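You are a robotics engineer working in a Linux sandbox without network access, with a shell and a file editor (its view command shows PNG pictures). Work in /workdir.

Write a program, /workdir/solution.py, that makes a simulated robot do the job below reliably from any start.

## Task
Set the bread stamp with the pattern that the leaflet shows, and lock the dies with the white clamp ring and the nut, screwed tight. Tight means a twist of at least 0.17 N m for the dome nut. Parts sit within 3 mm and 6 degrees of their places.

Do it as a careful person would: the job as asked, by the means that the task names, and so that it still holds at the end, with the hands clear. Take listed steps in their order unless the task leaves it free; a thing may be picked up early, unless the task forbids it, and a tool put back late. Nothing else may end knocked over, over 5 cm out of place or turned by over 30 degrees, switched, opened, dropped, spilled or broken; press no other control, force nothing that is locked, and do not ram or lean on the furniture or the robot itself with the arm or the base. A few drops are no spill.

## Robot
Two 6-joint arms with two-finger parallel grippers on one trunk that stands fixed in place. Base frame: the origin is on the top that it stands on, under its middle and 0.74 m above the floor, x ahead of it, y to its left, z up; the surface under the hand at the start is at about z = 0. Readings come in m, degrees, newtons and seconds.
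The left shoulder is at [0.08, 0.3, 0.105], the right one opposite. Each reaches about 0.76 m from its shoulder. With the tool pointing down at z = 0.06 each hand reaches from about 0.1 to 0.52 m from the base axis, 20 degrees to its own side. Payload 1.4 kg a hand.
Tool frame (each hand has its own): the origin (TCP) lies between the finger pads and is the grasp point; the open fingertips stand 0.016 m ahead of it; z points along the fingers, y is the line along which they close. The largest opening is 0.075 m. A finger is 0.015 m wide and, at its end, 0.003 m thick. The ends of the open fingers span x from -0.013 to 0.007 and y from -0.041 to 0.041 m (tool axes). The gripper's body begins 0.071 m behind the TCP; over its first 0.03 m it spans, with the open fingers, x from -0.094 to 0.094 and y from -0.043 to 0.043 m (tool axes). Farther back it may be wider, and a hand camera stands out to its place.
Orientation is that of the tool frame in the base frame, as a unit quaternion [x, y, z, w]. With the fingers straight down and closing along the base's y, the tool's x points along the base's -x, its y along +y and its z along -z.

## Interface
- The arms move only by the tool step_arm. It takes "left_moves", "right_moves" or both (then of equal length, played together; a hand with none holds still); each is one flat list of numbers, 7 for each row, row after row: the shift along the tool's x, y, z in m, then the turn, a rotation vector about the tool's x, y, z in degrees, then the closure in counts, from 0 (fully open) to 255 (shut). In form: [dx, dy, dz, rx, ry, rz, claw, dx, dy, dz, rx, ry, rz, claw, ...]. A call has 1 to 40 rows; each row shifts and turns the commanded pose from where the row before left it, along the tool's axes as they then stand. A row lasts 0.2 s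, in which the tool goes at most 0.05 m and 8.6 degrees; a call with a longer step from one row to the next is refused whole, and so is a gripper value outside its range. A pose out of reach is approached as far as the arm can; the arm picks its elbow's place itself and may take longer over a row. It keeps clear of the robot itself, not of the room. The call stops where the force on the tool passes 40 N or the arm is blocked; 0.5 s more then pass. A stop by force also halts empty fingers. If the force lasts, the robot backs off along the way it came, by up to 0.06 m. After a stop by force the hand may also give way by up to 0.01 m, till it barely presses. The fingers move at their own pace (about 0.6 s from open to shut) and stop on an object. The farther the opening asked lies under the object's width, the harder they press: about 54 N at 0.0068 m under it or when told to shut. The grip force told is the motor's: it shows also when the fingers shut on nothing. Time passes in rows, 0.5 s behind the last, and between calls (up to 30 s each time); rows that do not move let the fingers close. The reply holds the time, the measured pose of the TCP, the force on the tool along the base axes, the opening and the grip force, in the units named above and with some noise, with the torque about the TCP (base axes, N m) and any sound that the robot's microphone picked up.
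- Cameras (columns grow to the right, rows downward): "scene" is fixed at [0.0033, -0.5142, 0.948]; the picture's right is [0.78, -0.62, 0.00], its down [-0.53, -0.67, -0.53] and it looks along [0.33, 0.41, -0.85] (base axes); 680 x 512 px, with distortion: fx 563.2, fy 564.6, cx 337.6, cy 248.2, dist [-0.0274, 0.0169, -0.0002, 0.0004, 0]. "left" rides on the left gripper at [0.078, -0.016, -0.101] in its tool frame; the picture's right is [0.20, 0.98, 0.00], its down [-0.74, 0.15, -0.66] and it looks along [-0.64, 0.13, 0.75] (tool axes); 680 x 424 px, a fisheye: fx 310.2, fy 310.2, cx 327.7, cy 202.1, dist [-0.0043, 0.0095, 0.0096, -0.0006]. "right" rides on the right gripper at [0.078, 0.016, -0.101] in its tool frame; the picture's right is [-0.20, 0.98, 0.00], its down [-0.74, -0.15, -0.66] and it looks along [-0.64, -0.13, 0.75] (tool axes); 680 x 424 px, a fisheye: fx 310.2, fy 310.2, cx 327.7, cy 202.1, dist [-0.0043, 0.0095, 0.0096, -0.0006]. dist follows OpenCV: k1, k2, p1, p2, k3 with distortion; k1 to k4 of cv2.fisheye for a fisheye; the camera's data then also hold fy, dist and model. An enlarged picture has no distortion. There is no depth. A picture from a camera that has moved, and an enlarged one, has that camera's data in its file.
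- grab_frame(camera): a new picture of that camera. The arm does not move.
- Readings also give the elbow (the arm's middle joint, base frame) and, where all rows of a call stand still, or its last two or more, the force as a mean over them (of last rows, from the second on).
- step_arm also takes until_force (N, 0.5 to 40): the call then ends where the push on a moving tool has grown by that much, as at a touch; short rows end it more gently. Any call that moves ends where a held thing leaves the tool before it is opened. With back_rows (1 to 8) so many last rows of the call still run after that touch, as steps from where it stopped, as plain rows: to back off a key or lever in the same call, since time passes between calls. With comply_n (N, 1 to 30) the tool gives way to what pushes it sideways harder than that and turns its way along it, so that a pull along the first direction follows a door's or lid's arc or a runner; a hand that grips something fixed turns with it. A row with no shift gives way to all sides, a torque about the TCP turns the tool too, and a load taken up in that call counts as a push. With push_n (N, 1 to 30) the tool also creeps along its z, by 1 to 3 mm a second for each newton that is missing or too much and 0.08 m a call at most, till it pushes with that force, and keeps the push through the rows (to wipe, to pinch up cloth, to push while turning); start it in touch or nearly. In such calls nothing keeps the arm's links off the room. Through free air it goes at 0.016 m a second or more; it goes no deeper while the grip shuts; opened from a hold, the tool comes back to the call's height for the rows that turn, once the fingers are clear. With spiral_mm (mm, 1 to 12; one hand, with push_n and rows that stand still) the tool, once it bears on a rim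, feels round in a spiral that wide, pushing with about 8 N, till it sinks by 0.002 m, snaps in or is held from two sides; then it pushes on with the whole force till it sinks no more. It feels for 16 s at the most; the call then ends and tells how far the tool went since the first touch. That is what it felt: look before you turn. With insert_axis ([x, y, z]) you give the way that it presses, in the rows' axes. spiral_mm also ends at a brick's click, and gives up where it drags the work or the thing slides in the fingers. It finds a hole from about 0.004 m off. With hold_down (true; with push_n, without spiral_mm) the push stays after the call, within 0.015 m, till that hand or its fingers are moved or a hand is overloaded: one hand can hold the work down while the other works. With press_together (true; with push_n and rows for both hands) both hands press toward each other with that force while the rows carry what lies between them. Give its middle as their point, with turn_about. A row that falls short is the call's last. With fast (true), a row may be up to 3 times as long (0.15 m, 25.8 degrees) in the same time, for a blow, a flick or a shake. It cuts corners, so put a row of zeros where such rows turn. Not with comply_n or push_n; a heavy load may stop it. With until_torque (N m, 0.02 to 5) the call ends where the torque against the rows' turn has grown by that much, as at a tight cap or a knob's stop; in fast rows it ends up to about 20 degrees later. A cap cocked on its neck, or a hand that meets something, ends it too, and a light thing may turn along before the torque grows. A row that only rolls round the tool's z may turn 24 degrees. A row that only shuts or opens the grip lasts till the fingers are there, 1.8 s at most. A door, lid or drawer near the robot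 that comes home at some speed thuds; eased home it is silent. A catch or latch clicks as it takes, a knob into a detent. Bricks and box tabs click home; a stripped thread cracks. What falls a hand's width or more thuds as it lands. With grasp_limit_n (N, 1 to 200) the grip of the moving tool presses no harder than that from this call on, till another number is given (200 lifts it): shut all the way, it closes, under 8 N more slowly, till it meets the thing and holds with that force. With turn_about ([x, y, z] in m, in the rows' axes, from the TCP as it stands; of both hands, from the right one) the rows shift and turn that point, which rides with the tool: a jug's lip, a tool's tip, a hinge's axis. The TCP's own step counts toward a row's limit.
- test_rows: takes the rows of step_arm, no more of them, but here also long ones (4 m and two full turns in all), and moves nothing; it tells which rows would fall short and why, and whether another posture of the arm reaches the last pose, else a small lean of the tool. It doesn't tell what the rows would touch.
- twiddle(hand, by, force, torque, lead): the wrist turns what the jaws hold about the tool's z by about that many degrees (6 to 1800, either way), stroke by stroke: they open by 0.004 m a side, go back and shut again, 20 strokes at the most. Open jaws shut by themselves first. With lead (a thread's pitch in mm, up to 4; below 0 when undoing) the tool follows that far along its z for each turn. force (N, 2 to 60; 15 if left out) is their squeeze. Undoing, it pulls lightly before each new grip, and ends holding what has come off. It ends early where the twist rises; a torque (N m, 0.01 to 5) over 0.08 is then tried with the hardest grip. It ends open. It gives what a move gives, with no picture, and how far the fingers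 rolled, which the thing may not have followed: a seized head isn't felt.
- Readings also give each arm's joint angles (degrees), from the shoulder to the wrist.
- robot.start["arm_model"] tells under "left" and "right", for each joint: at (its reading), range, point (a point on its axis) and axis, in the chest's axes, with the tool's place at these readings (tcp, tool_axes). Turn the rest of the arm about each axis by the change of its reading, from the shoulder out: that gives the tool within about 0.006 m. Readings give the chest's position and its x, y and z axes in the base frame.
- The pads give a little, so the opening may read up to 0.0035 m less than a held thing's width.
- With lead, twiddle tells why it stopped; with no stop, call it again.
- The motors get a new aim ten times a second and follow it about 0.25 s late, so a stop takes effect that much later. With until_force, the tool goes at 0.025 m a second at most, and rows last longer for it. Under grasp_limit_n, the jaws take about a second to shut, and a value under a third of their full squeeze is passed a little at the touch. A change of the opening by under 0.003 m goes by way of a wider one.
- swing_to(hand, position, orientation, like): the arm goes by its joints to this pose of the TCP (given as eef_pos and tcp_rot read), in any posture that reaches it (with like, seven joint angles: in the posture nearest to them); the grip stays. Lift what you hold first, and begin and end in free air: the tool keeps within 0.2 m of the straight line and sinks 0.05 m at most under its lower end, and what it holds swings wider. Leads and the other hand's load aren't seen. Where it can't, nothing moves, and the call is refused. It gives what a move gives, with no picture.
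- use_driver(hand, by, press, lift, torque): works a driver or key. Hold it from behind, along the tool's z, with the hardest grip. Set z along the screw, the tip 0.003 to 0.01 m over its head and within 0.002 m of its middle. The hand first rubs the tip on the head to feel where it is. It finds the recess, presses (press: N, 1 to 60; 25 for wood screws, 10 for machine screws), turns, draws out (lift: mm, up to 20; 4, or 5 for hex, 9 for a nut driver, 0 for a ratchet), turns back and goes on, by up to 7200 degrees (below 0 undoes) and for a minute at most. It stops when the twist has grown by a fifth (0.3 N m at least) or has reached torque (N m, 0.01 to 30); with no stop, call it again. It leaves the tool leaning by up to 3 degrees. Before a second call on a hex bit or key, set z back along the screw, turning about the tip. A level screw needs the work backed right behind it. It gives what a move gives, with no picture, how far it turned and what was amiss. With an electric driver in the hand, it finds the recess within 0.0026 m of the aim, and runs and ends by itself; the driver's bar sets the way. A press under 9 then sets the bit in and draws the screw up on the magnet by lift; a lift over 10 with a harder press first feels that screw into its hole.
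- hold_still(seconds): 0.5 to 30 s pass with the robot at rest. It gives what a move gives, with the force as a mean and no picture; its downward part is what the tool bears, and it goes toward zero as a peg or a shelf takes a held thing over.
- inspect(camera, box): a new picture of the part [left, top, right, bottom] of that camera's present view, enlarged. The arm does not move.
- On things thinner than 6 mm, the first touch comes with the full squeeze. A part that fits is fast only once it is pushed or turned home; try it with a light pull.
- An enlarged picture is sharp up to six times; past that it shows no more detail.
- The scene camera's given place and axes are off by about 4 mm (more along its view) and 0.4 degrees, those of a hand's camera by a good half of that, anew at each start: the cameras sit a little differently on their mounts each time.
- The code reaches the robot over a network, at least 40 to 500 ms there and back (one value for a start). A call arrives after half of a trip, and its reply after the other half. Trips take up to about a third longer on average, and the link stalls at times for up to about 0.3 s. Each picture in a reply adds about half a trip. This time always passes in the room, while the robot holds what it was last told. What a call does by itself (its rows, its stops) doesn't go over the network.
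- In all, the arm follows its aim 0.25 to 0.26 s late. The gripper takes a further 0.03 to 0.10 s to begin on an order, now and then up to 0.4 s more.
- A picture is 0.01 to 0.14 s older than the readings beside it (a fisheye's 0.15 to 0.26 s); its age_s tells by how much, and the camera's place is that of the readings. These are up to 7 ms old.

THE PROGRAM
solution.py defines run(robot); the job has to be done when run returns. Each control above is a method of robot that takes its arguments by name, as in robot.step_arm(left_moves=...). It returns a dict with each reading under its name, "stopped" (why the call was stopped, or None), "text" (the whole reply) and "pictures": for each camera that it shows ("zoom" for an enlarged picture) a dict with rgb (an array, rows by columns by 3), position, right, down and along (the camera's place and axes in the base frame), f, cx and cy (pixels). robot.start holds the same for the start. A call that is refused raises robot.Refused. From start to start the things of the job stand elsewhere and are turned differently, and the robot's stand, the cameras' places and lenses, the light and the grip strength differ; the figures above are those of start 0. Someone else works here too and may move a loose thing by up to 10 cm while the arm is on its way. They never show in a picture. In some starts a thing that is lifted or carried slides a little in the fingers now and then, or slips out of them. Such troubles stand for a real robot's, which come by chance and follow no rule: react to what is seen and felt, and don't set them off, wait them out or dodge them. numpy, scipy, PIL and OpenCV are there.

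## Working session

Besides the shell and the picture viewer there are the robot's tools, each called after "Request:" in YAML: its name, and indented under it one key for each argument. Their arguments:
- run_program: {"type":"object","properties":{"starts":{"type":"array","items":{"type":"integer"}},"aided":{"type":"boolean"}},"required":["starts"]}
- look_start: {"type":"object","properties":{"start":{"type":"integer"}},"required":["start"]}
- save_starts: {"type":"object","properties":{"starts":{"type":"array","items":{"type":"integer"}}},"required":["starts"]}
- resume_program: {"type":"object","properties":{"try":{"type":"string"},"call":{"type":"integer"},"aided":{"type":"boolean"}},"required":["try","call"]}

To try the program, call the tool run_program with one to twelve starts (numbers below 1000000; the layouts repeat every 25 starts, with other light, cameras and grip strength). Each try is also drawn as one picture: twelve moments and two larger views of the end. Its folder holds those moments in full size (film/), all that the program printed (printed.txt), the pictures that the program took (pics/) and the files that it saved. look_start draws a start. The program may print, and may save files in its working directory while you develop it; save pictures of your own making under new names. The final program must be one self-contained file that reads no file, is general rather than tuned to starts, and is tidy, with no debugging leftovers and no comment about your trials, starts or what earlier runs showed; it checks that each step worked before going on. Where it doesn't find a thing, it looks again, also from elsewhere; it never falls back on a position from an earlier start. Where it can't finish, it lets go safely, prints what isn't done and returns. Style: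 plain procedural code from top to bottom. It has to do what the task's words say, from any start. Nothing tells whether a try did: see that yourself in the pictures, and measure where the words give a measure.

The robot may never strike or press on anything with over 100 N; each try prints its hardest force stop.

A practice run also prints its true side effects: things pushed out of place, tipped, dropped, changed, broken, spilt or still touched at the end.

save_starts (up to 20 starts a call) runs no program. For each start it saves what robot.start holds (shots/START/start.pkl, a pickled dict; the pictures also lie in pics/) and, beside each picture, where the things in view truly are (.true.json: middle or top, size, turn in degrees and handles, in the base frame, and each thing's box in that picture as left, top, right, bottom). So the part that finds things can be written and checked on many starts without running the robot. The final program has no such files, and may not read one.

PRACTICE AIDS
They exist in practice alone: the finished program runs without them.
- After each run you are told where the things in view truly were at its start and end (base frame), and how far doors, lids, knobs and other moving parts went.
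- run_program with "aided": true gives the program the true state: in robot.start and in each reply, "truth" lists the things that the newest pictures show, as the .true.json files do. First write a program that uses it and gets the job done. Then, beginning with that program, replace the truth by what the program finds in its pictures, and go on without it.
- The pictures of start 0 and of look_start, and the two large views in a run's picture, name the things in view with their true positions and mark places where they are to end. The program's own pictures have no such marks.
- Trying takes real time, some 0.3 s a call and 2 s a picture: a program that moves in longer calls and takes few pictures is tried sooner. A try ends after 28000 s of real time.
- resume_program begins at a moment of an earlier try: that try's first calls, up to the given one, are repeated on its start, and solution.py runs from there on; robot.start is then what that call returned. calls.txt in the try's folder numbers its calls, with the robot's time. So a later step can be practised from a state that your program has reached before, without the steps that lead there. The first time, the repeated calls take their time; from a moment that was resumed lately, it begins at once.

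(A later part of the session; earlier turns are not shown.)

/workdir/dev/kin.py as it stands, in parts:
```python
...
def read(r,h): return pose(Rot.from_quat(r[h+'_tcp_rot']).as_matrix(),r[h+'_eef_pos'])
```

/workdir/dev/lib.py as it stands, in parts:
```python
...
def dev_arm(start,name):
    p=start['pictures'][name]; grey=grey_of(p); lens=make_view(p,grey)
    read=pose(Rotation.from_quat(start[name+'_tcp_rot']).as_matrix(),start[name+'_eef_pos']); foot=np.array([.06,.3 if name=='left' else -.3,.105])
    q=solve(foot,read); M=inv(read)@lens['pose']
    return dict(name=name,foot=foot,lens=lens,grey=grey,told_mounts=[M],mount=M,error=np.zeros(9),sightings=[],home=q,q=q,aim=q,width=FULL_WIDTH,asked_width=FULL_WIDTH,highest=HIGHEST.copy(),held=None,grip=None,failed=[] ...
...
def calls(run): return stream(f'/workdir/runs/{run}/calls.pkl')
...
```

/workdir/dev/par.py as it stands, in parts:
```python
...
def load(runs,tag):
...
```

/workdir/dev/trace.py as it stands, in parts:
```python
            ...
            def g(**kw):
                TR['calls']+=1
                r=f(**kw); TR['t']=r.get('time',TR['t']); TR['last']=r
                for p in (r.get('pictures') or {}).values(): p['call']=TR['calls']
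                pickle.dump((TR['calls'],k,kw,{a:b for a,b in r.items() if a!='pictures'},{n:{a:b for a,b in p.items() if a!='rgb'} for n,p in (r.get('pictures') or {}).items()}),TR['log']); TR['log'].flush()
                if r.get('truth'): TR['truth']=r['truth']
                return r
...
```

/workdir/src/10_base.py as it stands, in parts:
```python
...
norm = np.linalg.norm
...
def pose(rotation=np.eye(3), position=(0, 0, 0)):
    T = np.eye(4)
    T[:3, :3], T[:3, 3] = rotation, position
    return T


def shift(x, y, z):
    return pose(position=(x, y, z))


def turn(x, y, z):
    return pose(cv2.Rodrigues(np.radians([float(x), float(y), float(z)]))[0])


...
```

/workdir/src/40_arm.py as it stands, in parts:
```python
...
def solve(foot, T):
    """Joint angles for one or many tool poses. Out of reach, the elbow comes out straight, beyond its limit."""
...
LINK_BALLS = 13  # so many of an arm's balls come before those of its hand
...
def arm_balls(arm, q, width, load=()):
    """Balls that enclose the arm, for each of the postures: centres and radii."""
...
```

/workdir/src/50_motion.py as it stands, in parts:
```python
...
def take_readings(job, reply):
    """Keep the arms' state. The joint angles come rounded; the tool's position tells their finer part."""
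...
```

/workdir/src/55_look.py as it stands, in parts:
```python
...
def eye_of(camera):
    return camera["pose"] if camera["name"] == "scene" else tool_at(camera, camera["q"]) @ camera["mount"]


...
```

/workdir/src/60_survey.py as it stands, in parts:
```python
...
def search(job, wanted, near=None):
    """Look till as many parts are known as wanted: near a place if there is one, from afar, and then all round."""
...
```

```bash
cd /workdir && cat src/80_work.py; cat dev/trace.py dev/ev.sh dev/ed.py
```

```text
# ---------------------------------------------------------------- taking a part and setting it down

def held_pose(arm):
    return tool_at(arm, arm["q"]) @ arm["grip"]


def short_of(arm, part, grasp, distance):
    """The posture that far short of the grasp: over it, or back along the fingers if the part has fallen over."""
    if tilt_of(part["pose"]) > 30:
        return posture(arm, part["pose"] @ grasp @ shift(0, 0, -distance))
    return raised(arm, posture(arm, part["pose"] @ grasp), distance)


def approach(job, plan):
    """Bring the open fingers round the part. False if they do not get there, or it lies otherwise than planned."""
    part, arm, grasp, planned = plan["part"], plan["arm"], plan["grasp"], plan["part"]["pose"]
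    make_room_for(job, arm)
    close, clear = (short_of(arm, part, grasp, distance) for distance in (2 * MM, 0.04))
    roomy = [extra for extra in (22 * MM, 16 * MM) if clearance(job, arm, close, plan["width"] + extra, part) > 2 * MM]
    set_fingers(job, arm, plan["width"] + max(roomy, default=10 * MM))
    if not travel(job, arm, clear):
        arm["failed"].append(planned @ grasp)
        return False
    for reach, distances in ((0.03, (25 * MM, 7 * MM)), (0.008, ())):
        seen, change = see_part(job, arm, part, reach), inv(planned) @ part["pose"]
        if not (seen and norm(change[:3, 3]) < 0.02 and norm(turn_of(change)) < 12
                and np.isfinite(lenient_costs(job, arm, part, (part["pose"] @ grasp)[None], arm["width"]))):
            trace("replan")
            glide(job, arm, clear)
            if not seen:
                arm["failed"].append(planned @ grasp)
                find_again(job, part)
            return False
        for distance in distances:
            glide(job, arm, short_of(arm, part, grasp, distance))
    settle(job, arm, PADS, tool_at(arm, short_of(arm, part, grasp, 6 * MM)) @ PADS, 1.2 * MM)
    if tilt_of(part["pose"]) > 30:
        glide(job, arm, short_of(arm, part, grasp, 0))
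    else:
        set_fingers(job, arm, plan["width"] + 8 * MM)
        lift(job, arm, ((part["pose"] @ grasp - tool_at(arm, arm["q"])) @ PADS)[2, 3])
    trace("  at grasp", offset(tool_at(arm, arm["q"]) @ PADS, part["pose"] @ grasp @ PADS), arm["force"])
    return True


def pick(job, plan):
    """Take the part with the planned grasp and lift it. False if it did not come along."""
    if not approach(job, plan):
        return False
    part, arm, tool = plan["part"], plan["arm"], tool_at(plan["arm"], plan["arm"]["q"])
    set_fingers(job, arm, 0, grasp_limit_n=200)
    trace("closed", arm["width"] / MM, plan["width"] / MM)
    arm.update(held=part, grip=inv(tool) @ part["pose"])
    part["state"] = "held"
    lift(job, arm, 0.03)
    if see_held(job, arm):
        return True
    arm["failed"].append(tool)
    job["fallen"].add(part["kind"])
    if not is_empty(arm):
        lift(job, arm, -0.029)
    leave(job, arm)
    return False


def let_go(job, arm, opening):
    arm["held"].update(pose=held_pose(arm), state="loose")
    arm["held"] = None
    set_fingers(job, arm, arm["width"] + opening)
    lift(job, arm, 0.04)


def leave(job, arm):
    """Let go of the part, if the fingers still have it, and find out how it lies."""
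    part, gone = arm["held"], is_empty(arm)
    let_go(job, arm, 12 * MM)
    if gone or not see_part(job, arm, part, 0.025):
        find_again(job, part)


def put_down(job, arm, wanted):
    """Set the held part on the table, in the wanted pose if the arm gets there, or else as best it can."""
    kind = arm["held"]["kind"]
    for _ in range(4):
        goal, before = None if is_empty(arm) else plan_landing(job, arm, wanted), arm["grip"]
        if goal is None:
            break
        arrived = travel(job, arm, raised(arm, posture(arm, goal @ inv(before)), 0.03))
        trace("landing", goal[:3, 3] / MM, tilt_of(goal), arrived)
        see_held(job, arm)
        if not arrived:
            wanted = None
            arm["failed"].append(goal @ inv(before))
        elif tilt_of(inv(before) @ arm["grip"]) < 8:
            break
    if not is_empty(arm):
        glide(job, arm, raised(arm, arm["q"], -lowest(kind, held_pose(arm)) - 1.5 * MM), 0.005, until_force=20)
    if tilt_of(held_pose(arm)) > 10:
        job["fallen"].add(kind)
    trace("  released", tilt_of(held_pose(arm)), lowest(kind, held_pose(arm)) / MM, arm["force"])
    leave(job, arm)


def lower_onto(job, arm, head, seat):
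    """Lower the held part to its seat. If it does not get there, raise it again and return False."""
    height = (inv(head @ seat) @ held_pose(arm))[2, 3]
    glide(job, arm, raised(arm, arm["q"], -height - 1.5 * MM), 0.004)
    seen = see_head(job, arm, learn=False)
    left = inv((head if seen is None else seen) @ seat) @ held_pose(arm)
    trace("  down", left[:3, 3] / MM, turn_of(left), arm["force"], "tool", (arm["grip"] @ inv(left))[:3, :3] @ left[:3, 3] / MM)
    if left[2, 3] < (2.5 if arm["held"]["kind"] in PERIOD else 1.8) * MM:
        return True
    lift(job, arm, height - (inv(head @ seat) @ held_pose(arm))[2, 3])
    return False


def insert(job, arm, seats):
    """Line the held part up just over a seat and lower it. If that fails, it ends held clear of the head."""
    entry, hover = (STUD_TOP - 1 * MM, STUD_TOP + 4 * MM) if arm["held"]["kind"] in PERIOD else (6 * MM, 12.5 * MM)
    head, asides = job["head"], [(0, 0), (0, 0), *circle(1, 4) * MM]
    for attempt in range(20):
        costs = lenient_costs(job, arm, arm["held"], job["head"] @ seats @ inv(arm["grip"]), arm["width"] + 6 * MM)
        if np.isinf(costs.min()) or not asides:
            break
        q = posture(arm, head @ shift(*asides[0], entry - seats[0, 2, 3]) @ seats @ inv(arm["grip"]))
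        best = np.argmin(costs + abs(q - arm["q"]).max(1) * (0.3 if attempt else 0.003))
        over = raised(arm, q[best], hover - entry)
        goal = tool_at(arm, over) @ arm["grip"]
        off, lean = offset(held_pose(arm), goal), tilt_of(inv(goal) @ held_pose(arm))
        trace("  off", off, lean)
        if not attempt or norm(off[:2]) > 8 or max(lean, abs(off[3])) > 10:
            if not travel(job, arm, raised(arm, q[best], 0.042 - entry)):
                break
        elif abs(off[2]) > 8 or lean > 2.5:
            glide(job, arm, raised(arm, over, 1.5 * MM))
        elif settle(job, arm, arm["grip"], goal, 0.55 * MM) and norm(off[:2]) < 3:
            if lower_onto(job, arm, head, seats[best]):
                return True
            asides.pop(0)
        head = see_head(job, arm) if see_held(job, arm) else None
        if head is None:
            break
    arm["failed"].append(tool_at(arm, arm["q"]))
    job["fallen"].add(arm["held"]["kind"])
    lift(job, arm, 0.02)
    return False


def is_seated(job, arm, part, seat):
    """Check a part that was let go over its seat, if need be from two sides. If it is not in, it counts as loose."""
    kind = part["kind"]
    rest = shift(0, 0, CLAMP_HOME) if kind == "clamp ring" else seat
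    part.update(pose=job["head"] @ rest, state="set")
    for second_look in (False, True):
        if second_look:
            go_and_face(job, arm, part["pose"][:3, 3], 0.17, avoid=[arm["q"]])
        head, seen = see_on_head(job, arm, part)
        if seen is not None:
            off, sight = offset(rest, seen)[:3], unit((inv(head) @ eye_of(arm) - seen)[:3, 3])
            if norm(np.cross(off, sight)) < 1.8 and off[2] < 2.2 and tilt_of(seen) < (6 if kind == "nut" else 3.5):
                if kind in PERIOD:
                    part["pose"] = job["head"] @ shift(0, 0, rest[2, 3]) @ spin(2, bearing(seen[:, 0]))
                return True
    part["state"] = "loose"
    if seen is None:
        find_again(job, part)
    else:
        part["pose"] = job["head"] @ seen
    return False


def set_part(job, kind, pocket):
    """Bring a part of that kind to its seat on the head. Returns the part, or None."""
    seats = seats_for(kind, pocket)
    for _ in range(30):
        loose = loose_parts(job, kind)
        if not loose:
            if not find_another(job, kind):
                return None
            continue
        in_the_way = [part for part in loose if part["pose"][2, 3] > 0.05]
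        plan = min((plan_transfer(job, part, seats) for part in in_the_way or loose), key=lambda plan: plan["cost"])
        part, arm = plan["part"], plan["arm"]
        trace("PLAN", kind, pocket, arm["name"], plan["cost"], "lean", 180 - tilt_of(plan["grasp"]), part["pose"][:3, 3] / MM, tilt_of(part["pose"]), "" if plan["direct"] else "relay")
        if np.isinf(plan["cost"]):
            find_again(job, part)
        elif pick(job, plan):
            lowered = plan["direct"] and insert(job, arm, seats)
            if lowered or is_empty(arm) and norm((held_pose(arm) - job["head"] @ seats[0])[:2, 3]) < 0.01:
                let_go(job, arm, 7 * MM)
                if is_seated(job, arm, part, seats[0]):
                    return part
            else:
                put_down(job, arm, plan["stop"])
    return None


# ---------------------------------------------------------------- screwing the nut down

PITCH = 1 * MM
TWIST = 0.3  # N m beyond the wrist's friction; well over the 0.17 N m that count as tight


def stroke_postures(arm, head, height, tools):
    sinking = np.array([shift(0, 0, height - PITCH * STROKE_STEP / 360 * k) for k in range(len(tools))])
    return posture(arm, head @ sinking @ tools)


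def tighten(job, arm, path, friction):
    """Turn on in small steps. True once the nut has twice borne the twist at rest."""
    borne = 0
    for q in along(path, 4.5):
        drive(job, arm, [q, q, q, q])
        trace("  twist", arm["moment"][2] * 100, arm["width"] / MM, (arm["q"] - arm["aim"])[5])
        borne += arm["moment"][2] > friction + TWIST
        if borne == 2:
            drive(job, arm, [arm["q"]])
            return True
    return False


def surround_nut(job, arm, nut, tools):
    """Look at the nut and centre the open fingers on it. Returns the postures of a stroke, or None."""
    head, seen = see_on_head(job, arm, nut)
    if seen is None or norm(seen[:2, 3]) > 3 * MM:
        return None
    height = np.clip(seen[2, 3], NUT_HOME, STUD_TOP)
    nut["pose"] = job["head"] @ shift(0, 0, height)
    path = stroke_postures(arm, head, height, tools)
    glide(job, arm, path[0])
    settle(job, arm, PADS, tool_at(arm, path[0]) @ PADS, 1.6 * MM)
    return path


def screw_down(job, nut):
    """Turn the nut stroke by stroke till it bears on the clamp ring, then tighten it. False if that fails."""
    choice = plan_stroke(job, nut)
    if choice is None:
        return False
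    arm, tools = choice
    trace("STROKE", arm["name"], len(tools), 180 - tilt_of(tools[0]))
    make_room_for(job, arm)
    set_fingers(job, arm, NUT_OPENING)
    if not travel(job, arm, raised(arm, posture(arm, job["head"] @ shift(0, 0, NUT_STARTED) @ tools[0]), 0.03)):
        return False
    surround_nut(job, arm, nut, tools)
    drag, stalls, tight, turned = [], 0, False, 0
    while not tight and stalls < 4 and turned < 10 * 360:
        path = surround_nut(job, arm, nut, tools)
        if path is None:
            break
        at_home = stalls and nut["pose"][2, 3] < HEAD_HEIGHT + NUT_HOME + (1 + stalls / 2) * MM
        set_fingers(job, arm, 0, grasp_limit_n=200 if at_home else 20)
        if arm["width"] < 18 * MM:
            set_fingers(job, arm, arm["width"] + 6 * MM)
            break
        if at_home:
            tight = tighten(job, arm, path, np.clip(np.median(drag or [0.1]), 0.03, 0.25))
        else:
            stalls = 0 if drive(job, arm, path[1:], until_torque=0.13) else stalls + 1
            drag += [arm["moment"][2]] * (not stalls)
        done = np.argmin(abs(path - arm["q"]).max(1))
        turned += max(done * STROKE_STEP, 60)
        trace("  stroke", turned, (nut["pose"][2, 3] - HEAD_HEIGHT) / MM, stalls, arm["width"] / MM, arm["force"], arm["moment"] * 100)
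        set_fingers(job, arm, NUT_OPENING)
        if not tight:
            drive(job, arm, paced(arm, [arm["aim"], *path[done::-1]], 0.03))
            set_aim(job, arm, path[0])
    lift(job, arm, 0.04)
    return tight


import sys,time,pickle,os,cv2,numpy as np
np.set_printoptions(precision=1,suppress=True,linewidth=200)
TR=dict(f=open('out.txt','w'),n=0,t=0,t0=time.time(),calls=0,fits=open('fits.pkl','wb'),log=open('calls.pkl','wb'))
def trace(*a):
    print(f"[{TR['calls']} {TR['t']:.0f}s]",*[round(float(x),2) if isinstance(x,(float,np.floating)) else x for x in a],file=TR['f'],flush=True)
def trace_move(arm,reply,n):
    if reply['stopped'] or abs(arm['q']-arm['aim']).max()>3 or 'sound' in reply['text'].lower():
        trace('  MOVE',arm['name'],n,reply['stopped'],'dq',arm['q']-arm['aim'],'q',arm['q'],'F',arm['force'],[l for l in reply['text'].split('\n') if not l.startswith(('left_','right_','chest','time','left joints','right joints'))])
def trace_fit(tag,view,shape,T,blockers,share,*more):
    TR['n']+=1
    trace(f" fit#{TR['n']}",tag,share,*more)
    im=view['rgb'][:,:,::-1].clip(0,255).astype(np.uint8).copy()
    pickle.dump(dict(n=TR['n'],tag=tag,T=T,shape=shape,blockers=blockers,share=share,call=view.get('call'),view={k:v for k,v in view.items() if np.size(v)<100}),TR['fits']); TR['fits'].flush()
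    for u in project(view,apply(T,edge_points(view,shape,T,blockers,6)[0])): cv2.circle(im,tuple(np.round(u*16).astype(int)),16,(255,255,0),-1,cv2.LINE_AA,4)
    cv2.putText(im,f"{TR['n']} {tag} {share:.2f}",(5,25),0,.8,(255,0,255),2)
    cv2.imwrite(f"f{TR['n']:03d}.jpg",im)
def trace_robot(robot):
    class R:
        def __getattr__(s,k):
            f=getattr(robot,k)
            if k in('start','Refused'): return f
            def g(**kw):
                TR['calls']+=1
                r=f(**kw); TR['t']=r.get('time',TR['t']); TR['last']=r
                for p in (r.get('pictures') or {}).values(): p['call']=TR['calls']
                pickle.dump((TR['calls'],k,kw,{a:b for a,b in r.items() if a!='pictures'},{n:{a:b for a,b in p.items() if a!='rgb'} for n,p in (r.get('pictures') or {}).items()}),TR['log']); TR['log'].flush()
                if r.get('truth'): TR['truth']=r['truth']
                return r
            return g
    return R()
def trace_truth(name,near=None):
    T=TR.get('truth') or []
    T=T['things'] if isinstance(T,dict) else T
    trace('   truth',[(t['centre'],t['yaw'],t['tilt']) for t in T if name in t['name'] and (near is None or np.linalg.norm(np.array(t['centre'])-near)<.06)])
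#!/bin/bash
# ev.sh RUN : event summary
for d in /workdir/runs/$1_*; do f=$d/out.txt
echo "$(basename $d): plans $(grep -c PLAN $f) lost $(grep -c LOST $f) replan $(grep -c replan $f) land $(grep -c released $f) downs $(grep -c ' down ' $f) travelfail $(grep -c 'travel failed' $f) left $(grep -c 'left the tool' $f) short $(grep -c 'as far as the arm' $f) refused $(grep -c refused $f) strokes $(grep -c ' stroke ' $f) twist $(grep twist $f | awk '{printf "%d ",$4}') $(grep END $f | cut -d' ' -f2-)"
done
import glob,re
def sub(a,b):
    hits=[f for f in glob.glob('/workdir/src/*.py') for _ in range(open(f).read().count(a))]
    if len(hits)!=1: print('!! SUB FAILED',len(hits),a[:70]); return
    s=open(hits[0]).read(); open(hits[0],'w').write(s.replace(a,b))
def put(code,name=None):
    """replace a top-level function by code ('' deletes it)"""
    name=name or re.match(r'\s*def (\w+)',code).group(1)
    for f in glob.glob('/workdir/src/*.py'):
        s=open(f).read(); m=re.search(r'^def '+name+r'\(.*?(?=^\S|\Z)',s,re.S|re.M)
        if m:
            open(f,'w').write(s[:m.start()]+(code.strip('\n')+'\n\n\n' if code else '')+s[m.end():]); return
    print('!! PUT FAILED',name)
```

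```bash
cd /workdir && ls runs | tail -30 | tr '\n' ' '; grep -n -B6 -A10 'as far as the arm' runs/020_start218/out.txt | cut -c1-330; grep -n -B1 -A1 refused runs/020_start218/out.txt | cut -c1-200
```

```text
016_start116 017_start102 018_start108 018_start110 018_start122 018_start129 019_start102 019_start104 019_start105 019_start108 019_start110 019_start201 019_start203 019_start206 019_start209 019_start213 019_start219 019_start221 020_start105 020_start200 020_start207 020_start209 020_start211 020_start212 020_start214 020_start215 020_start217 020_start218 020_start220 020_start222 43-[67 106s]   settle [-1.6 -0.4 -2.7  0.2]
44-[68 108s]   settle [ 0.2  0.6 -0.3  0.4]
45-[71 112s]   at grasp [-2.7 -0.1 -5.3  0.2] [ 0.  -0.4  0.2]
46-[72 114s] closed 12.2 14.0
47-[73 115s] SLIP leaf die 3 5 [ 245.7 -284.4   23. ] r 289.53
48-[75 117s] set_aim refused
49:[78 121s]   MOVE right 6 None dq [-0.  14.2  0.   0.  -0.  -0. ] q [  6.  -24.1 138.1  49.3   0.3  -2.7] F [1.  0.6 0.3] ["right hand out of reach, approached as far as the arm can: row 1 (row 1: the arm would meet the robot's body; short by 0.008 m and 3.0 degrees)"]
50-[79 121s] set_aim refused
51-[79 121s] LOST leaf die [ 247.8 -284.1    0. ]
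52-[84 127s]  fit#27 scan leaf die 0.91 [ 248.8 -284.5   -1.8] -167.44 0.79 -2.09 1.0 314 314
53-[84 127s] PLAN leaf die 0 right 0.59 lean 5.0 [296.3 -60.6   0. ] 0.0 
54-[88 137s]  fit#28 leaf die 0.93 [-1.3  0.  -0.2  0.1] 0.5 -0.37
55-[91 141s]  fit#29 leaf die 0.81 [-1.7  0.5 -0.1  0. ] 0.4 -0.36
56-[91 141s]   settle [-0.5  0.5 -1.4 -0. ]
57-[93 147s]   at grasp [-0.1 -1.  -0.3 -0.1] [-1.3 -2.6 -0.5]
58-[94 149s] closed 12.6 14.0
59-[96 151s]  fit#30 held leaf die 0.82 [-1.1 -0.1  0.5] [ 0.6 -0.3  0.1]
39-[60 87s] PLAN leaf die 0 right 0.53 lean 5.0 [ 233.6 -285.4    0. ] 0.0 
40:[63 101s] set_aim refused
41-[64 101s]  fit#25 leaf die 0.87 [ 0.1 -0.8 -0.8  0.3] 0.43 -0.96
--
47-[73 115s] SLIP leaf die 3 5 [ 245.7 -284.4   23. ] r 289.53
48:[75 117s] set_aim refused
49-[78 121s]   MOVE right 6 None dq [-0.  14.2  0.   0.  -0.  -0. ] q [  6.  -24.1 138.1  49.3   0.3  -2.7] F [1.  0.6 0.3] ["right hand out of reach, approached as far as the arm can: row 1 (row 1: t
50:[79 121s] set_aim refused
51-[79 121s] LOST leaf die [ 247.8 -284.1    0. ]
```

```bash
cd /workdir && grep -n -A22 'STROKE' runs/019_start105/out.txt | cut -c1-260 | head -50; grep error runs/019_start105/out.txt; cat dev/c.py; sed -n 1,60p dev/lib.py
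```

```text
284:[359 481s] STROKE right 17 15.0
285-[363 488s]  fit#129 head 0.88 [ 0.4  1.1 -0.2 -0.3] 0.41
286-[364 488s]  fit#130 set nut 0.78 [-0.2  0.4 -0.3  0.3] 0.25
287-[366 491s]  fit#131 head 0.91 [-0.1  0.2 -0.2 -0.3] 0.47
288-[367 491s]  fit#132 set nut 0.72 [-0.1 -0.   0.5  8.9] 0.3
289-[369 496s]   MOVE right 1 stopped in row 1 (right hand): the held thing left the tool; the commanded pose is now the measured one dq [ 0.4  0.2 -0.3 -2.8 -3.4  1.1] q [ 31.7  48.1  35.7  83.1 -15.7 -52.6] F [2.8 3.1 2.2] ['stopped in row 1 (right hand): th
290-[371 501s]   MOVE right 17 None dq [-0.1 -0.4  0.1 -3.6  0.  -1.3] q [32.  47.3 36.2 82.3 13.9 64.3] F [-2.8 -2.5 -2.1] []
291-[371 501s]   stroke 120.0 24.87 0 0.0 [-2.8 -2.5 -2.1] [ 4. -7.  2.]
292-[372 502s]   MOVE right 1 None dq [ 0.2 -0.3 -0.  -6.3 -0.8  1.1] q [32.2 47.3 36.  79.6 13.1 66.7] F [4.4 4.5 4.5] []
293-[375 507s]  fit#133 head 0.87 [ 0.5  0.7 -0.1  0.9] 0.39
294-[376 507s]  fit#134 set nut 0.72 [-0.1  0.1 -0.3  0.2] 0.29
295-[378 513s]   MOVE right 1 None dq [ 0.3 -0.4  0.8 -3.4 -2.7  0.3] q [ 31.6  47.7  36.4  82.8 -15.4 -54.8] F [6.5 6.5 4.7] []
296-[379 518s]   MOVE right 17 None dq [-0.  -0.6  0.7 -3.5 -0.4 -0.7] q [32.1 47.3 36.2 82.4 13.3 63.7] F [-0.5 -0.7  1.8] []
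297-[379 518s]   stroke 240.0 24.57 0 0.0 [-0.5 -0.7  1.8] [ 7. -2.  2.]
298-[380 519s]   MOVE right 1 None dq [ 0.2 -0.7  0.9 -6.6 -1.5  1. ] q [32.3 47.3 36.4 79.3 12.2 65.4] F [3.  3.2 0.8] []
299-[383 524s]  fit#135 head 0.87 [ 0.5  0.8 -0.   0.8] 1.39
300-[384 524s]  fit#136 set nut 0.73 [ 0.1 -0.1 -0.3  3.3] 0.4
301-[387 530s]   MOVE right 18 stopped in row 5 (right hand): the torque grew by the amount asked; the commanded pose is now the measured one dq [  -0.7    5.3   -9.5    4.8  -24.2 -105.8] q [ 31.5  47.3  37.   82.5 -10.2 -41.4] F [4.2 2.7 6.1] ['stopped in ro
302-[388 531s]   stroke 300.0 24.31 1 21.9 [4.6 2.9 4.5] [ 1. -4.  4.]
303-[392 534s]  fit#137 head 0.9 [ 0.1  0.9  0.8 -0.6] 0.42
304-[393 534s]  fit#138 set nut 0.7 [-0.2  0.2 -0.4 -6.2] 0.22
305-[396 544s]   stroke 420.0 23.89 0 21.9 [5.3 1.4 3.4] [  5. -15.   6.]
306-[400 550s]  fit#139 head 0.91 [ 0.3  0.4  0.1 -0.3] 0.35
[20 25s] error left [ 0.1  0.1 -0.1 -2.2  0.3  0.1 -7.2  5.2  1.2] [ 2.7  4.8 -0.4]
[32 46s] error right [ 0.   0.5  0.2  2.3 -0.8 -3.8 13.1  1.4  2.4] [3.4 0.9 0.7]
from lib import *
run=sys.argv[1]; a,b=int(sys.argv[2]),int(sys.argv[3]); hand='right'
for c in calls(run):
    kw=dict(c[2])
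    for k in list(kw):
        if k.endswith('moves'):
            hand=k[:-6]; r=np.array(kw.pop(k)).reshape(-1,7); kw['rows']=(len(r),(r[:,:3].sum(0)*1000).round(1).tolist(),(r[:,3:6].sum(0)).round(1).tolist(),int(r[0,6]))
    hand=kw.pop('hand',hand)
    kw.pop('orientation',0);kw.pop('like',0);kw.pop('position',0)
    r=c[3]
    if a<=c[0]<=b: print(c[0],c[1],hand[0],*kw.values(),*([r.get('time'),(r.get('stopped') or '')[:60],np.array(r.get(hand+'_eef_pos'))*1000,'w',round(r.get(hand+'_width')*1000,1),r.get(hand+'_gripper_force'),'F',r.get(hand+'_wrist_force'),r.get(hand+'_moment'),*[l for l in r['text'].split('\n') if 'ound' in l]] if 'time' in r else []))
import glob,os,json,pickle,time,sys
def trace(*a,**k): pass
trace_fit=trace_move=trace_truth=trace
for f in sorted(glob.glob('/workdir/src/*.py')): exec(compile(open(f).read(),f,'exec'))
np.set_printoptions(precision=1,suppress=True,linewidth=200)
def truth(s):
    T={}
    for s2 in (s%25,s%25+25):
        for c in ['scene','right','left']:
            if s2<40:
                for t in json.load(open(f'/workdir/shots/{s2}/pics/000_{c}.true.json'))['things']: T[(t['name'],tuple(t['centre']))]=t
    return list(T.values())
def dev_arm(start,name):
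    p=start['pictures'][name]; grey=grey_of(p); lens=make_view(p,grey)
    read=pose(Rotation.from_quat(start[name+'_tcp_rot']).as_matrix(),start[name+'_eef_pos']); foot=np.array([.06,.3 if name=='left' else -.3,.105])
    q=solve(foot,read); M=inv(read)@lens['pose']
    return dict(name=name,foot=foot,lens=lens,grey=grey,told_mounts=[M],mount=M,error=np.zeros(9),sightings=[],home=q,q=q,aim=q,width=FULL_WIDTH,asked_width=FULL_WIDTH,highest=HIGHEST.copy(),held=None,grip=None,failed=[])
def true_job(s):
    st=pickle.load(open(f'/workdir/shots/{s}/start.pkl','rb'))
    job=dict(arms=[dev_arm(st,n) for n in('left','right')],parts=[],start=st)
    for t in truth(s):
        P=shift(*t['centre'][:2],0)@spin(2,t['yaw'])
        if 'head' in t['name']: job['head']=P@shift(0,0,HEAD_HEIGHT)
        elif 'leaflet' in t['name']: job['leaflet']=P
        else: job['parts'].append(dict(kind=t['name'].replace('dome ',''),pose=P@shift(.0044*('die' in t['name']),0,0),state='loose',failed=[]))
    job['table']=[p['pose'][:2,3] for p in job['parts']]+[a['foot'][:2] for a in job['arms']]+[job['leaflet'][:2,3]]
    return job
def stream(path):
    f=open(path,'rb'); C=[]
    while True:
        try: C.append(pickle.load(f))
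        except Exception: return C
def calls(run): return stream(f'/workdir/runs/{run}/calls.pkl')
_IDX={}
def fits(run):
    F=stream(f'/workdir/runs/{run}/fits.pkl')
    for f in F:
        f['run']=run
        for b in f['blockers']:
            for p in b[0]: p.setdefault('domes',())
    return F
def view_of(f):
    run=f['run']; d=f'/workdir/runs/{run}/pics/'
    if run not in _IDX:
        _IDX[run]=[(j[:-5],json.load(open(j))) for j in sorted(glob.glob(d+'*.json')) if 'true' not in j]
        _IDX[run,'g']={c:grey_of(dict(rgb=cv2.imread(d+f'000_{c}.png')[:,:,::-1])) for c in('scene','left','right')}
    v=f['view']
    name,j=min(_IDX[run],key=lambda e:abs(e[1]['f']-v['f'])+abs(e[1]['cx']-v['cx'])+abs(e[1]['cy']-v['cy'])+1000*norm(np.array(e[1]['position'])-v['position']))
    rgb=cv2.imread(name+'.png')[:,:,::-1]
    grey=v.get('cast',_IDX[run,'g']['scene' if v['position'][2]>.7 else 'right'])
    return dict(make_view(dict(v,rgb=rgb),grey),pose=v['pose'])
def draw(view,shape,T,blockers,text=''):
    im=view['rgb'][:,:,::-1].clip(0,255).astype(np.uint8).copy()
    P,A,O=edge_points(view,shape,T,blockers,5)
    if len(P):
        n,off,w=edge_matches(view,shape,T,P,A,O,3); t=(w/(1+(off/1.08)**2)**2).max(1)
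        for u,k in zip(project(view,apply(T,P)),t): cv2.circle(im,tuple(np.round(u*16).astype(int)),20,(255,255,0) if k>.12 else (255,0,255),-1,cv2.LINE_AA,4)
    cv2.putText(im,text,(5,25),0,.8,(255,0,255),2); return im
def sheet(I,size=400,cols=4):
    I=[cv2.resize(i,None,fx=size/max(i.shape),fy=size/max(i.shape),interpolation=cv2.INTER_AREA) for i in I]
```

```bash
cd /workdir/dev && cat > /tmp/w.py <<'E'
from lib import *
for run,a,b in (('019_start105',359,369),('019_start105',384,412)):
    job=dict(arms=[dict(name='right',foot=np.array([.06,-.3,.105]),mirror=1)])
    aim=None
    for c in calls(run):
        n,k,kw,r=c[:4]
        if k=='swing_to' and kw['hand']=='right': aim=pose(Rotation.from_quat(kw['orientation']).as_matrix(),kw['position'])
        if k=='step_arm' and 'right_moves' in kw and aim is not None:
            for row in np.reshape(kw['right_moves'],(-1,7)): aim=aim@shift(*row[:3])@turn(*row[3:6])
        if a<=n<=b and 'right_eef_pos' in r and k!='inspect':
            take_readings(job,r); arm=job['arms'][0]
            print(n,k,'q',arm['q'],'aim',solve(arm['foot'],aim),'w',round(arm['width']*1000),arm['force'],arm['moment']*100,(r['stopped'] or '')[28:60])
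E
PYTHONPATH=. python /tmp/w.py
```

```text
Traceback (most recent call last):
  File "/tmp/w.py", line 1, in <module>
    from lib import *
  File "/workdir/dev/lib.py", line 4, in <module>
    for f in sorted(glob.glob('/workdir/src/*.py')): exec(compile(open(f).read(),f,'exec'))
                                                     ~~~~^^^^^^^^^^^^^^^^^^^^^^^^^^^^^^^^^^
  File "/workdir/src/10_base.py", line 1, in <module>
    import cv2
ModuleNotFoundError: No module named 'cv2'
```

```bash
cd /workdir/dev && echo "PP=$PYTHONPATH"; cp /tmp/w.py w.py; python w.py
```

```text
360 step_arm q [  38.    33.8   54.3   81.9    5.4 -111.1] aim [  38.    33.5   54.3   81.8    5.5 -111.2] w 34 [5.2 3.6 2.1] [ 0. -1. -4.] 
361 step_arm q [ 31.5  42.5  37.9  83.7 -11.  -55.2] aim [ 31.5  43.1  37.5  84.6 -11.7 -53.7] w 34 [-5.3 -2.1 -3. ] [  0. -11.   3.] 
362 swing_to q [ 31.6  42.8  37.5  83.7 -11.2 -54.2] aim [ 31.5  43.1  37.4  84.6 -11.7 -53.7] w 34 [-5.2 -2.9 -3.2] [  2. -12.   2.] 
365 step_arm q [ 31.5  47.4  36.9  83.4 -12.  -53.3] aim [ 31.3  47.7  36.4  85.5 -12.5 -52.9] w 34 [-6.6 -4.1 -3.4] [ 10. -17.   2.] 
368 step_arm q [ 31.4  47.8  35.9  83.4 -12.4 -53.3] aim [ 31.3  47.9  36.   85.9 -12.3 -53.7] w 35 [-9.1 -4.6 -3.6] [ 25. -45.   0.] 
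369 step_arm q [ 31.7  48.1  35.7  83.1 -15.7 -52.6] aim [ 31.3  47.9  36.   85.9 -12.3 -53.7] w 7 [2.8 3.1 2.2] [-8. -1. -3.] ): the held thing left the tool;
385 step_arm q [ 31.5  42.3  45.7  78.5 -12.  -54.9] aim [ 31.5  41.9  46.1  77.5 -12.  -55.1] w 34 [5.5 2.6 1.9] [-1.  3. -7.] 
386 step_arm q [ 31.6  41.9  46.6  77.8 -12.1 -54.8] aim [ 31.5  41.9  46.1  77.5 -12.  -55.1] w 22 [ 1.  -0.2  0.2] [ 1. 11. -6.] 
387 step_arm q [ 31.5  47.3  37.   82.5 -10.2 -41.4] aim [32.2 42.  46.5 77.7 14.  64.4] w 22 [4.2 2.7 6.1] [-3. -1. -6.] ): the torque grew by the amount
388 swing_to q [ 31.6  47.   37.5  82.3 -10.4 -42.4] aim [ 31.5  47.3  37.   82.5 -10.2 -41.4] w 22 [4.6 2.9 4.5] [ 1. -4.  4.] 
389 step_arm q [ 31.6  47.   37.4  82.2 -10.4 -41.6] aim [ 31.5  47.3  37.   82.5 -10.2 -41.4] w 34 [-3.2 -1.7 -2.3] [ 1. -1.  4.] 
390 step_arm q [ 31.6  42.9  45.3  79.5 -11.3 -53.1] aim [ 31.5  42.2  46.   78.  -12.  -54.6] w 34 [4.7 2.7 1.2] [-3. -1.  1.] 
391 swing_to q [ 31.5  42.6  46.   78.4 -11.5 -54.1] aim [ 31.5  42.2  46.   78.  -12.  -54.6] w 34 [7.  3.3 1.5] [-7.  2.  0.] 
394 step_arm q [ 31.5  46.7  38.6  83.6 -12.  -53. ] aim [ 31.4  47.   37.6  84.7 -12.5 -52.6] w 34 [5.2 1.9 1.3] [ 0. -6.  4.] 
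395 step_arm q [ 31.6  46.5  38.5  83.4 -12.1 -52.6] aim [ 31.4  47.   37.6  84.7 -12.5 -52.6] w 23 [0.8 0.5 1. ] [ 3. -3. -1.] 
396 step_arm q [32.1 46.9 37.6 83.9 14.3 64.5] aim [32.2 47.3 36.7 85.5 14.  65.9] w 22 [5.3 1.4 3.4] [  5. -15.   6.] 
397 step_arm q [32.1 47.2 36.6 83.8 14.4 65.5] aim [32.2 47.3 36.7 85.5 14.  65.9] w 34 [-6.6 -5.9 -3.2] [  9. -20.   3.] 
398 step_arm q [ 31.5  46.2  38.3  83.  -11.5 -51.9] aim [ 31.4  46.8  37.6  84.2 -12.  -53.1] w 34 [-5.5 -2.8 -2.1] [-2. -7. -2.] 
399 swing_to q [ 31.5  46.4  38.3  83.5 -11.5 -52.5] aim [ 31.4  46.8  37.7  84.2 -12.  -53.1] w 34 [1.5 1.6 1.1] [-4. -5. -2.] 
402 step_arm q [ 31.5  47.1  37.2  83.4 -11.9 -53.6] aim [ 31.3  47.5  37.   85.1 -12.5 -54. ] w 34 [-3.3 -1.9 -1. ] [  8. -12.  -2.] 
403 step_arm q [ 31.4  47.2  37.5  83.2 -13.6 -53.5] aim [ 31.3  47.5  37.   85.1 -12.5 -54. ] w 22 [3.7 3.6 3.6] [  6. -11.  -4.] 
404 step_arm q [31.9 47.7 36.2 83.7 14.7 62.2] aim [32.1 47.7 36.2 85.7 13.9 65.6] w 22 [-14.3 -11.8  -7.6] [ 50. -84.   7.] 
405 step_arm q [32.  47.5 36.9 83.8 14.4 65.3] aim [32.1 47.7 36.2 85.7 13.9 65.6] w 34 [4.8 2.7 1.6] [  3. -11.   2.] 
406 step_arm q [ 31.4  46.7  37.5  83.4 -11.5 -51.6] aim [ 31.4  47.2  37.   84.7 -12.1 -53.4] w 34 [-5.8 -3.7 -1.6] [ 1. -7. -2.] 
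407 swing_to q [ 31.4  46.8  37.4  83.4 -11.6 -52.9] aim [ 31.4  47.2  37.1  84.7 -12.1 -53.4] w 34 [-6.9 -3.7 -2.1] [  0. -12.  -3.] 
410 step_arm q [ 31.4  47.9  36.1  83.4 -12.3 -53.5] aim [ 31.3  47.5  37.3  84.9 -12.5 -54. ] w 35 [-9.4 -4.7 -3.7] [ 21. -44.   0.] 
411 step_arm q [ 31.4  47.4  37.5  83.4 -13.1 -53.3] aim [ 31.3  47.5  37.3  84.9 -12.5 -54. ] w 22 [2.8 2.7 2.3] [  8. -11.  -8.] 
412 step_arm q [32.  47.9 36.1 83.9 14.3 60.8] aim [32.  47.6 36.5 85.5 13.9 65.5] w 22 [-18.4 -13.7  -7.6] [  89. -144.    4.] 
```

```bash
cd /workdir/dev && cat > w.py <<'E'
from lib import *
import re
for d in sorted(glob.glob('/workdir/runs/01[6-9]_*')+glob.glob('/workdir/runs/020_*')):
    run=os.path.basename(d); txt=open(d+'/out.txt').read()
    C=calls(run)
    for name in('left','right'):
        m=re.search(r'error '+name+r' \[([^\]]*)\]',txt)
        if not m: continue
        e=np.array(m.group(1).split(),float)
        job=dict(arms=[dict(name=name,foot=np.array([.06,-.3 if name=='right' else .3,.105]),mirror=1 if name=='right' else np.array([-1,1,1,1,-1,-1]))]); arm=job['arms'][0]
        aim=None; R=[]
        for c in C:
            n,k,kw,r=c[:4]
            if k=='swing_to' and kw['hand']==name: aim=pose(Rotation.from_quat(kw['orientation']).as_matrix(),kw['position'])
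            elif k=='step_arm' and name+'_moves' in kw and aim is not None:
                for row in np.reshape(kw[name+'_moves'],(-1,7)): aim=aim@shift(*row[:3])@turn(*row[3:6])
                if r['stopped'] or 'as far as' in r['text']: aim=None
            else: continue
            if aim is None: continue
            take_readings(job,r); a=solve(arm['foot'],aim)
            R.append([n,*arm['q'],a[3],a[3]-arm['q'][3],norm(arm['moment'][:2])])
        R=np.array(R); H=R[R[:,7]>84]
        far=H[H[:,2]>15]; near=H[H[:,2]<=15]
        s=''
        for t,X in(('near',near),('far',far)):
            if len(X): 
                i=X[:,8].argmax(); s+=f' | {t} n={len(X)} maxq {X[:,4].max():.1f} maxaim {X[:,7].max():.1f} lag {X[i,8]:.1f}@{X[i,4]:.1f} q2={X[i,2]:.0f} M {X[:,9].max():.2f}'
        if len(far) or (len(near) and near[:,8].max()>1.3): print(run[:3],run[9:],name[0],'e4',e[3],s)
E
python w.py
```

```text
016 102 r e4 -0.9  | far n=18 maxq 85.3 maxaim 85.2 lag 0.5@84.4 q2=36 M 0.10
016 104 r e4 -5.3  | far n=2 maxq 84.2 maxaim 84.2 lag 0.1@84.1 q2=20 M 0.06
016 105 r e4 2.1  | far n=9 maxq 83.8 maxaim 86.2 lag 2.5@83.7 q2=48 M 0.56
016 107 l e4 1.0  | far n=6 maxq 84.2 maxaim 84.4 lag 0.7@83.6 q2=32 M 0.06
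016 116 l e4 -1.5  | far n=8 maxq 86.3 maxaim 86.3 lag 0.5@85.8 q2=45 M 0.08Traceback (most recent call last):
  File "/workdir/dev/w.py", line 4, in <module>
    run=os.path.basename(d); txt=open(d+'/out.txt').read()
                                 ~~~~^^^^^^^^^^^^^^
FileNotFoundError: [Errno 2] No such file or directory: '/workdir/runs/017_start102/out.txt'
```

```bash
cd /workdir/dev && sed -i "s/01\[6-9\]/01[689]/" w.py && python w.py
```

```text
016 102 r e4 -0.9  | far n=18 maxq 85.3 maxaim 85.2 lag 0.5@84.4 q2=36 M 0.10
016 104 r e4 -5.3  | far n=2 maxq 84.2 maxaim 84.2 lag 0.1@84.1 q2=20 M 0.06
016 105 r e4 2.1  | far n=9 maxq 83.8 maxaim 86.2 lag 2.5@83.7 q2=48 M 0.56
016 107 l e4 1.0  | far n=6 maxq 84.2 maxaim 84.4 lag 0.7@83.6 q2=32 M 0.06
016 116 l e4 -1.5  | far n=8 maxq 86.3 maxaim 86.3 lag 0.5@85.8 q2=45 M 0.08
018 108 r e4 -0.4  | far n=2 maxq 83.7 maxaim 84.1 lag 0.5@83.6 q2=26 M 0.04
018 129 l e4 -0.9  | far n=6 maxq 86.8 maxaim 86.4 lag 0.9@85.3 q2=42 M 0.83
018 129 r e4 -5.2  | far n=2 maxq 83.9 maxaim 84.1 lag 0.3@83.8 q2=20 M 0.07
019 102 r e4 -0.8  | far n=85 maxq 85.3 maxaim 85.6 lag 0.9@84.2 q2=36 M 0.14
019 104 r e4 -5.3  | far n=10 maxq 86.4 maxaim 86.5 lag 0.3@85.8 q2=53 M 0.20
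019 105 r e4 2.3  | far n=68 maxq 83.9 maxaim 86.2 lag 6.6@79.3 q2=47 M 1.88
019 108 r e4 -0.6  | far n=52 maxq 86.0 maxaim 86.1 lag 1.7@83.3 q2=47 M 0.09
019 110 l e4 1.9  | far n=11 maxq 85.4 maxaim 85.3 lag 0.8@84.4 q2=37 M 0.18
019 201 l e4 -0.8  | far n=3 maxq 83.8 maxaim 84.2 lag 1.1@83.1 q2=37 M 0.04
019 201 r e4 -1.3  | far n=25 maxq 84.9 maxaim 85.2 lag 1.4@83.7 q2=36 M 0.15
019 203 r e4 0.7  | far n=7 maxq 84.7 maxaim 85.1 lag 0.5@84.5 q2=37 M 0.05
019 206 r e4 1.5  | far n=3 maxq 84.0 maxaim 84.4 lag 0.9@83.5 q2=35 M 0.06
019 209 r e4 2.1  | far n=104 maxq 85.4 maxaim 86.8 lag 6.3@77.8 q2=47 M 0.63
019 219 l e4 -2.9  | far n=9 maxq 86.3 maxaim 86.6 lag 0.9@83.4 q2=40 M 0.10
019 219 r e4 0.3  | far n=3 maxq 84.9 maxaim 85.4 lag 0.9@83.2 q2=51 M 0.22
019 221 r e4 0.7  | far n=12 maxq 85.2 maxaim 85.1 lag 0.9@84.3 q2=33 M 0.10
020 200 r e4 1.5  | near n=4 maxq 86.9 maxaim 87.3 lag 0.6@84.4 q2=-25 M 0.07 | far n=11 maxq 85.8 maxaim 86.1 lag 1.5@82.8 q2=34 M 0.13
020 209 r e4 2.2  | near n=2 maxq 87.0 maxaim 87.3 lag 0.5@84.5 q2=-25 M 0.05 | far n=35 maxq 86.0 maxaim 86.7 lag 1.8@83.8 q2=44 M 1.03
020 211 r e4 0.7  | near n=2 maxq 86.8 maxaim 87.3 lag 0.5@86.8 q2=-25 M 0.04 | far n=3 maxq 83.7 maxaim 84.2 lag 1.1@83.1 q2=40 M 0.07
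020 212 r e4 2.5  | near n=2 maxq 86.5 maxaim 87.3 lag 0.8@86.5 q2=-25 M 0.04 | far n=5 maxq 86.1 maxaim 86.5 lag 1.3@83.1 q2=58 M 0.07
020 214 l e4 0.2  | near n=2 maxq 87.0 maxaim 87.3 lag 0.3@84.7 q2=-25 M 0.09 | far n=5 maxq 85.7 maxaim 85.3 lag 1.3@83.9 q2=43 M 0.19
020 214 r e4 -3.3  | near n=2 maxq 86.7 maxaim 87.3 lag 0.8@84.2 q2=-25 M 0.05 | far n=100 maxq 86.5 maxaim 86.6 lag 1.0@83.6 q2=33 M 0.13
020 215 r e4 -0.4  | near n=2 maxq 86.7 maxaim 87.3 lag 0.7@84.3 q2=-25 M 0.03 | far n=97 maxq 85.6 maxaim 86.2 lag 1.3@83.7 q2=26 M 0.17
020 217 r e4 -2.3  | near n=2 maxq 86.7 maxaim 87.3 lag 0.6@86.7 q2=-25 M 0.05 | far n=109 maxq 86.6 maxaim 86.4 lag 0.8@83.7 q2=35 M 0.15
020 218 l e4 0.8  | near n=2 maxq 86.8 maxaim 87.3 lag 0.5@86.8 q2=-25 M 0.07 | far n=2 maxq 84.8 maxaim 85.3 lag 1.0@84.3 q2=45 M 0.08
020 218 r e4 0.9  | near n=2 maxq 87.0 maxaim 87.3 lag 0.3@87.0 q2=-25 M 0.05 | far n=3 maxq 84.4 maxaim 84.1 lag -0.0@84.1 q2=44 M 0.07
020 220 r e4 0.2  | near n=2 maxq 86.8 maxaim 87.3 lag 0.6@84.4 q2=-25 M 0.05 | far n=64 maxq 86.0 maxaim 86.2 lag 2.1@82.9 q2=46 M 0.14
020 222 r e4 2.2  | near n=2 maxq 86.9 maxaim 87.3 lag 0.4@86.9 q2=-25 M 0.07 | far n=75 maxq 85.6 maxaim 85.6 lag 1.2@82.9 q2=40 M 0.17
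```

```bash
cd /workdir/dev && cat p1.py; cat > w2.py <<'E'
from lib import *
import re
P=[]
for d in sorted(glob.glob('/workdir/runs/01[5689]_*')+glob.glob('/workdir/runs/020_*')):
    run=os.path.basename(d)
    if not os.path.exists(d+'/calls.pkl'): continue
    st=pickle.load(open(f'/workdir/shots/0/start.pkl','rb'))
    job=dict(arms=[dict(dev_arm(st,n),mirror=1 if n=='right' else np.array([-1,1,1,1,-1,-1])) for n in('left','right')])
    for c in calls(run):
        n,k,kw,r=c[:4]
        if k not in('step_arm','swing_to'): continue
        name=kw.get('hand') or ('left' if 'left_moves' in kw else 'right')
        take_readings(job,r); arm=job['arms'][name=='right']
        cen,rad=arm_balls(arm,arm['q'],arm['width']); hand,size=cen[0,LINK_BALLS:],rad[LINK_BALLS:]
        col=hand-arm['foot']; col[:,2]=col[:,2].clip(0); g=(norm(col,axis=1)-size-.065)
        cam=eye_of(arm)[:3,3]
        m=re.search(r"\(row[^)]*\)",r['text'])
        if m: print(run,n,name,arm['q'],'gap',round(g.min()*1000),g.argmin(),'cam',cam*1000,m.group(0))
        else: P.append((g.min(),run,n,name,arm['q'],cam*1000,g.argmin()))
P.sort(key=lambda p:p[0]); seen=set()
for p in P:
    if (p[1],p[2]//30) in seen: continue
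    seen.add((p[1],p[2]//30)); print(round(p[0]*1000),*p[1:])
    if len(seen)>14: break
E
python w2.py
```

```text
from lib import *
d4=float(sys.argv[1]); X=[]
for s in range(25):
    job=true_job(s); out=[]; t0=time.time(); X+=[p['pose'][:2,3] for p in job['parts']]
    c=[int(clearance(job,a,along([a['q'],a['q'],PARKED],3),.075).min()*1000) for a in job['arms']]; n=len(job['parts'])
    for a in job['arms']:
        a['error'][3]=d4; a['error'][6:]=(links(a['foot'],a['q'])[3]-tool_at(a,a['q']))[:3,3]*1000
    for kind,k in [('leaf die',0),('leaf die',3),('sun die',1),('sun die',4),('ring die',2),('ring die',5),('clamp ring',None),('nut',None)]:
        P=[p for p in job['parts'] if p['kind']==kind and p['state']=='loose']; S=seats_for(kind,k); o=''
        if not P: out.append('?'); continue
        for i in range(4):
            pl=min((plan_transfer(job,p,S) for p in P),key=lambda p:p['cost']); part=pl['part']
            if not np.isfinite(pl['cost']): o+='XXX'; break
            o+=pl['arm']['name'][0].upper()+str(int(round(180-tilt_of(pl['grasp']))))
            if pl['direct']: break
            part['pose']=pl['stop']
        part.update(state='set',pose=job['head']@(shift(0,0,.0085) if kind=='clamp ring' else S[0])); out.append(o)
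    st=plan_stroke(job,part)
    print(s,n,c,' '.join(out),'|',st and (st[0]['name'][0],(len(st[1])-1)*7.5,int(round(180-tilt_of(st[1][0])))),round(time.time()-t0))
print(np.min(X,0)*100,np.max(X,0)*100)
018_start108 108 left [-134.8  -43.9  140.1   71.4   -2.8  -38.1] gap -11 21 cam [-23.2 335.6 169.4] (row 17: the arm would meet the robot's body; short by 0.021 m and 5.0 degrees)
018_start108 111 left [-134.8  -43.9  140.1   71.3   -2.8  -38.5] gap -11 21 cam [-24.2 335.4 169.3] (row 1: the arm would meet the robot's body; short by 0.02 m and 5.0 degrees)
018_start108 114 left [-134.8  -43.9  140.1   71.3   -2.8  -38.5] gap -11 21 cam [-24.1 335.5 169.2] (row 1: the arm would meet the robot's body; short by 0.021 m and 5.0 degrees)
018_start108 117 left [-134.8  -43.9  140.1   71.3   -2.8  -38.5] gap -11 21 cam [-24.1 335.5 169.2] (row 1: the arm would meet the robot's body; short by 0.021 m and 5.0 degrees)
018_start108 120 left [-134.8  -43.9  140.2   71.3   -2.8  -38.5] gap -11 21 cam [-24.1 335.6 169.2] (row 1: the arm would meet the robot's body; short by 0.021 m and 5.0 degrees)
018_start108 123 left [-134.8  -43.9  140.2   71.3   -2.8  -38.5] gap -11 21 cam [-24.1 335.6 169.2] (row 1: the arm would meet the robot's body; short by 0.021 m and 5.0 degrees)
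018_start108 126 left [-134.8  -43.9  140.2   71.2   -2.8  -38.5] gap -11 21 cam [-24.2 335.5 169.1] (row 1: the arm would meet the robot's body; short by 0.02 m and 5.0 degrees)
020_start218 70 right [  6.  -14.2 138.1  49.2   0.3  -2.6] gap 1 13 cam [ 145.  -281.2  121.1] (row 1: the arm would meet the robot's body; short by 0.007 m and 2.0 degrees)
020_start218 74 right [  6.  -24.  138.1  49.3   0.4  -2.7] gap -1 13 cam [ 141.  -281.9  132.4] (row 1: the arm would meet the robot's body; short by 0.004 m and 1.0 degrees)
020_start218 78 right [  6.  -24.1 138.1  49.3   0.3  -2.7] gap -1 13 cam [ 140.9 -281.9  132.4] (row 1: the arm would meet the robot's body; short by 0.008 m and 3.0 degrees)
-11 018_start108 125 left [-134.8  -43.9  140.2   71.3   -2.8  -38.5] [-24.1 335.6 169.2] 21
-11 018_start108 119 left [-134.8  -43.9  140.2   71.3   -2.8  -38.5] [-24.1 335.5 169.1] 21
-6 019_start201 392 right [ 45.1 -38.8 145.2  49.9  -0.3  14.8] [  67.4 -226.2  126. ] 13
-2 020_start218 62 right [  5.6 -28.4 137.7  50.9   0.4  -2.2] [ 135.3 -282.   140. ] 13
3 016_start107 287 left [-65.9 -23.3 136.4  51.4   0.7   7.4] [ 93.8 224.  139.2] 13
5 020_start207 361 left [-66.3 -22.6 136.   51.2   1.    7.4] [ 93.8 221.3 139.2] 13
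9 020_start218 112 right [  6.9 -24.  135.9  48.9   0.1  -3.5] [ 150.  -281.   138.4] 13
12 020_start218 121 right [  5.7 -19.6 135.7  47.9   0.2  -5. ] [ 156.6 -285.5  132. ] 13
19 019_start110 148 left [-102.9  -36.   141.9   59.5    8.8  108.8] [126.   99.6 163.2] 45
21 019_start203 296 right [-21.7 -34.8 142.8  50.4   2.5  24.9] [ 153.8 -269.4  132.7] 13
26 019_start221 152 right [-14.7 -37.8 143.6  55.3   1.6 -44.3] [  99.9 -389.2  143. ] 21
26 018_start108 190 right [117.9 -36.5 155.1  55.   65.8 116.6] [ -16.9 -117.6   67.2] 45
26 019_start203 305 right [-21.9 -29.5 141.9  50.3   1.8  25.3] [ 160.3 -270.8  131.1] 13
31 019_start110 150 left [-54.3 -24.1 125.1  82.3  24.1 -28.7] [ 19.  198.3 259.7] 21
35 018_start110 144 right [ 55.8 -33.2 124.3  80.  -10.4  53.9] [   7.5 -166.5  254.7] 37
```

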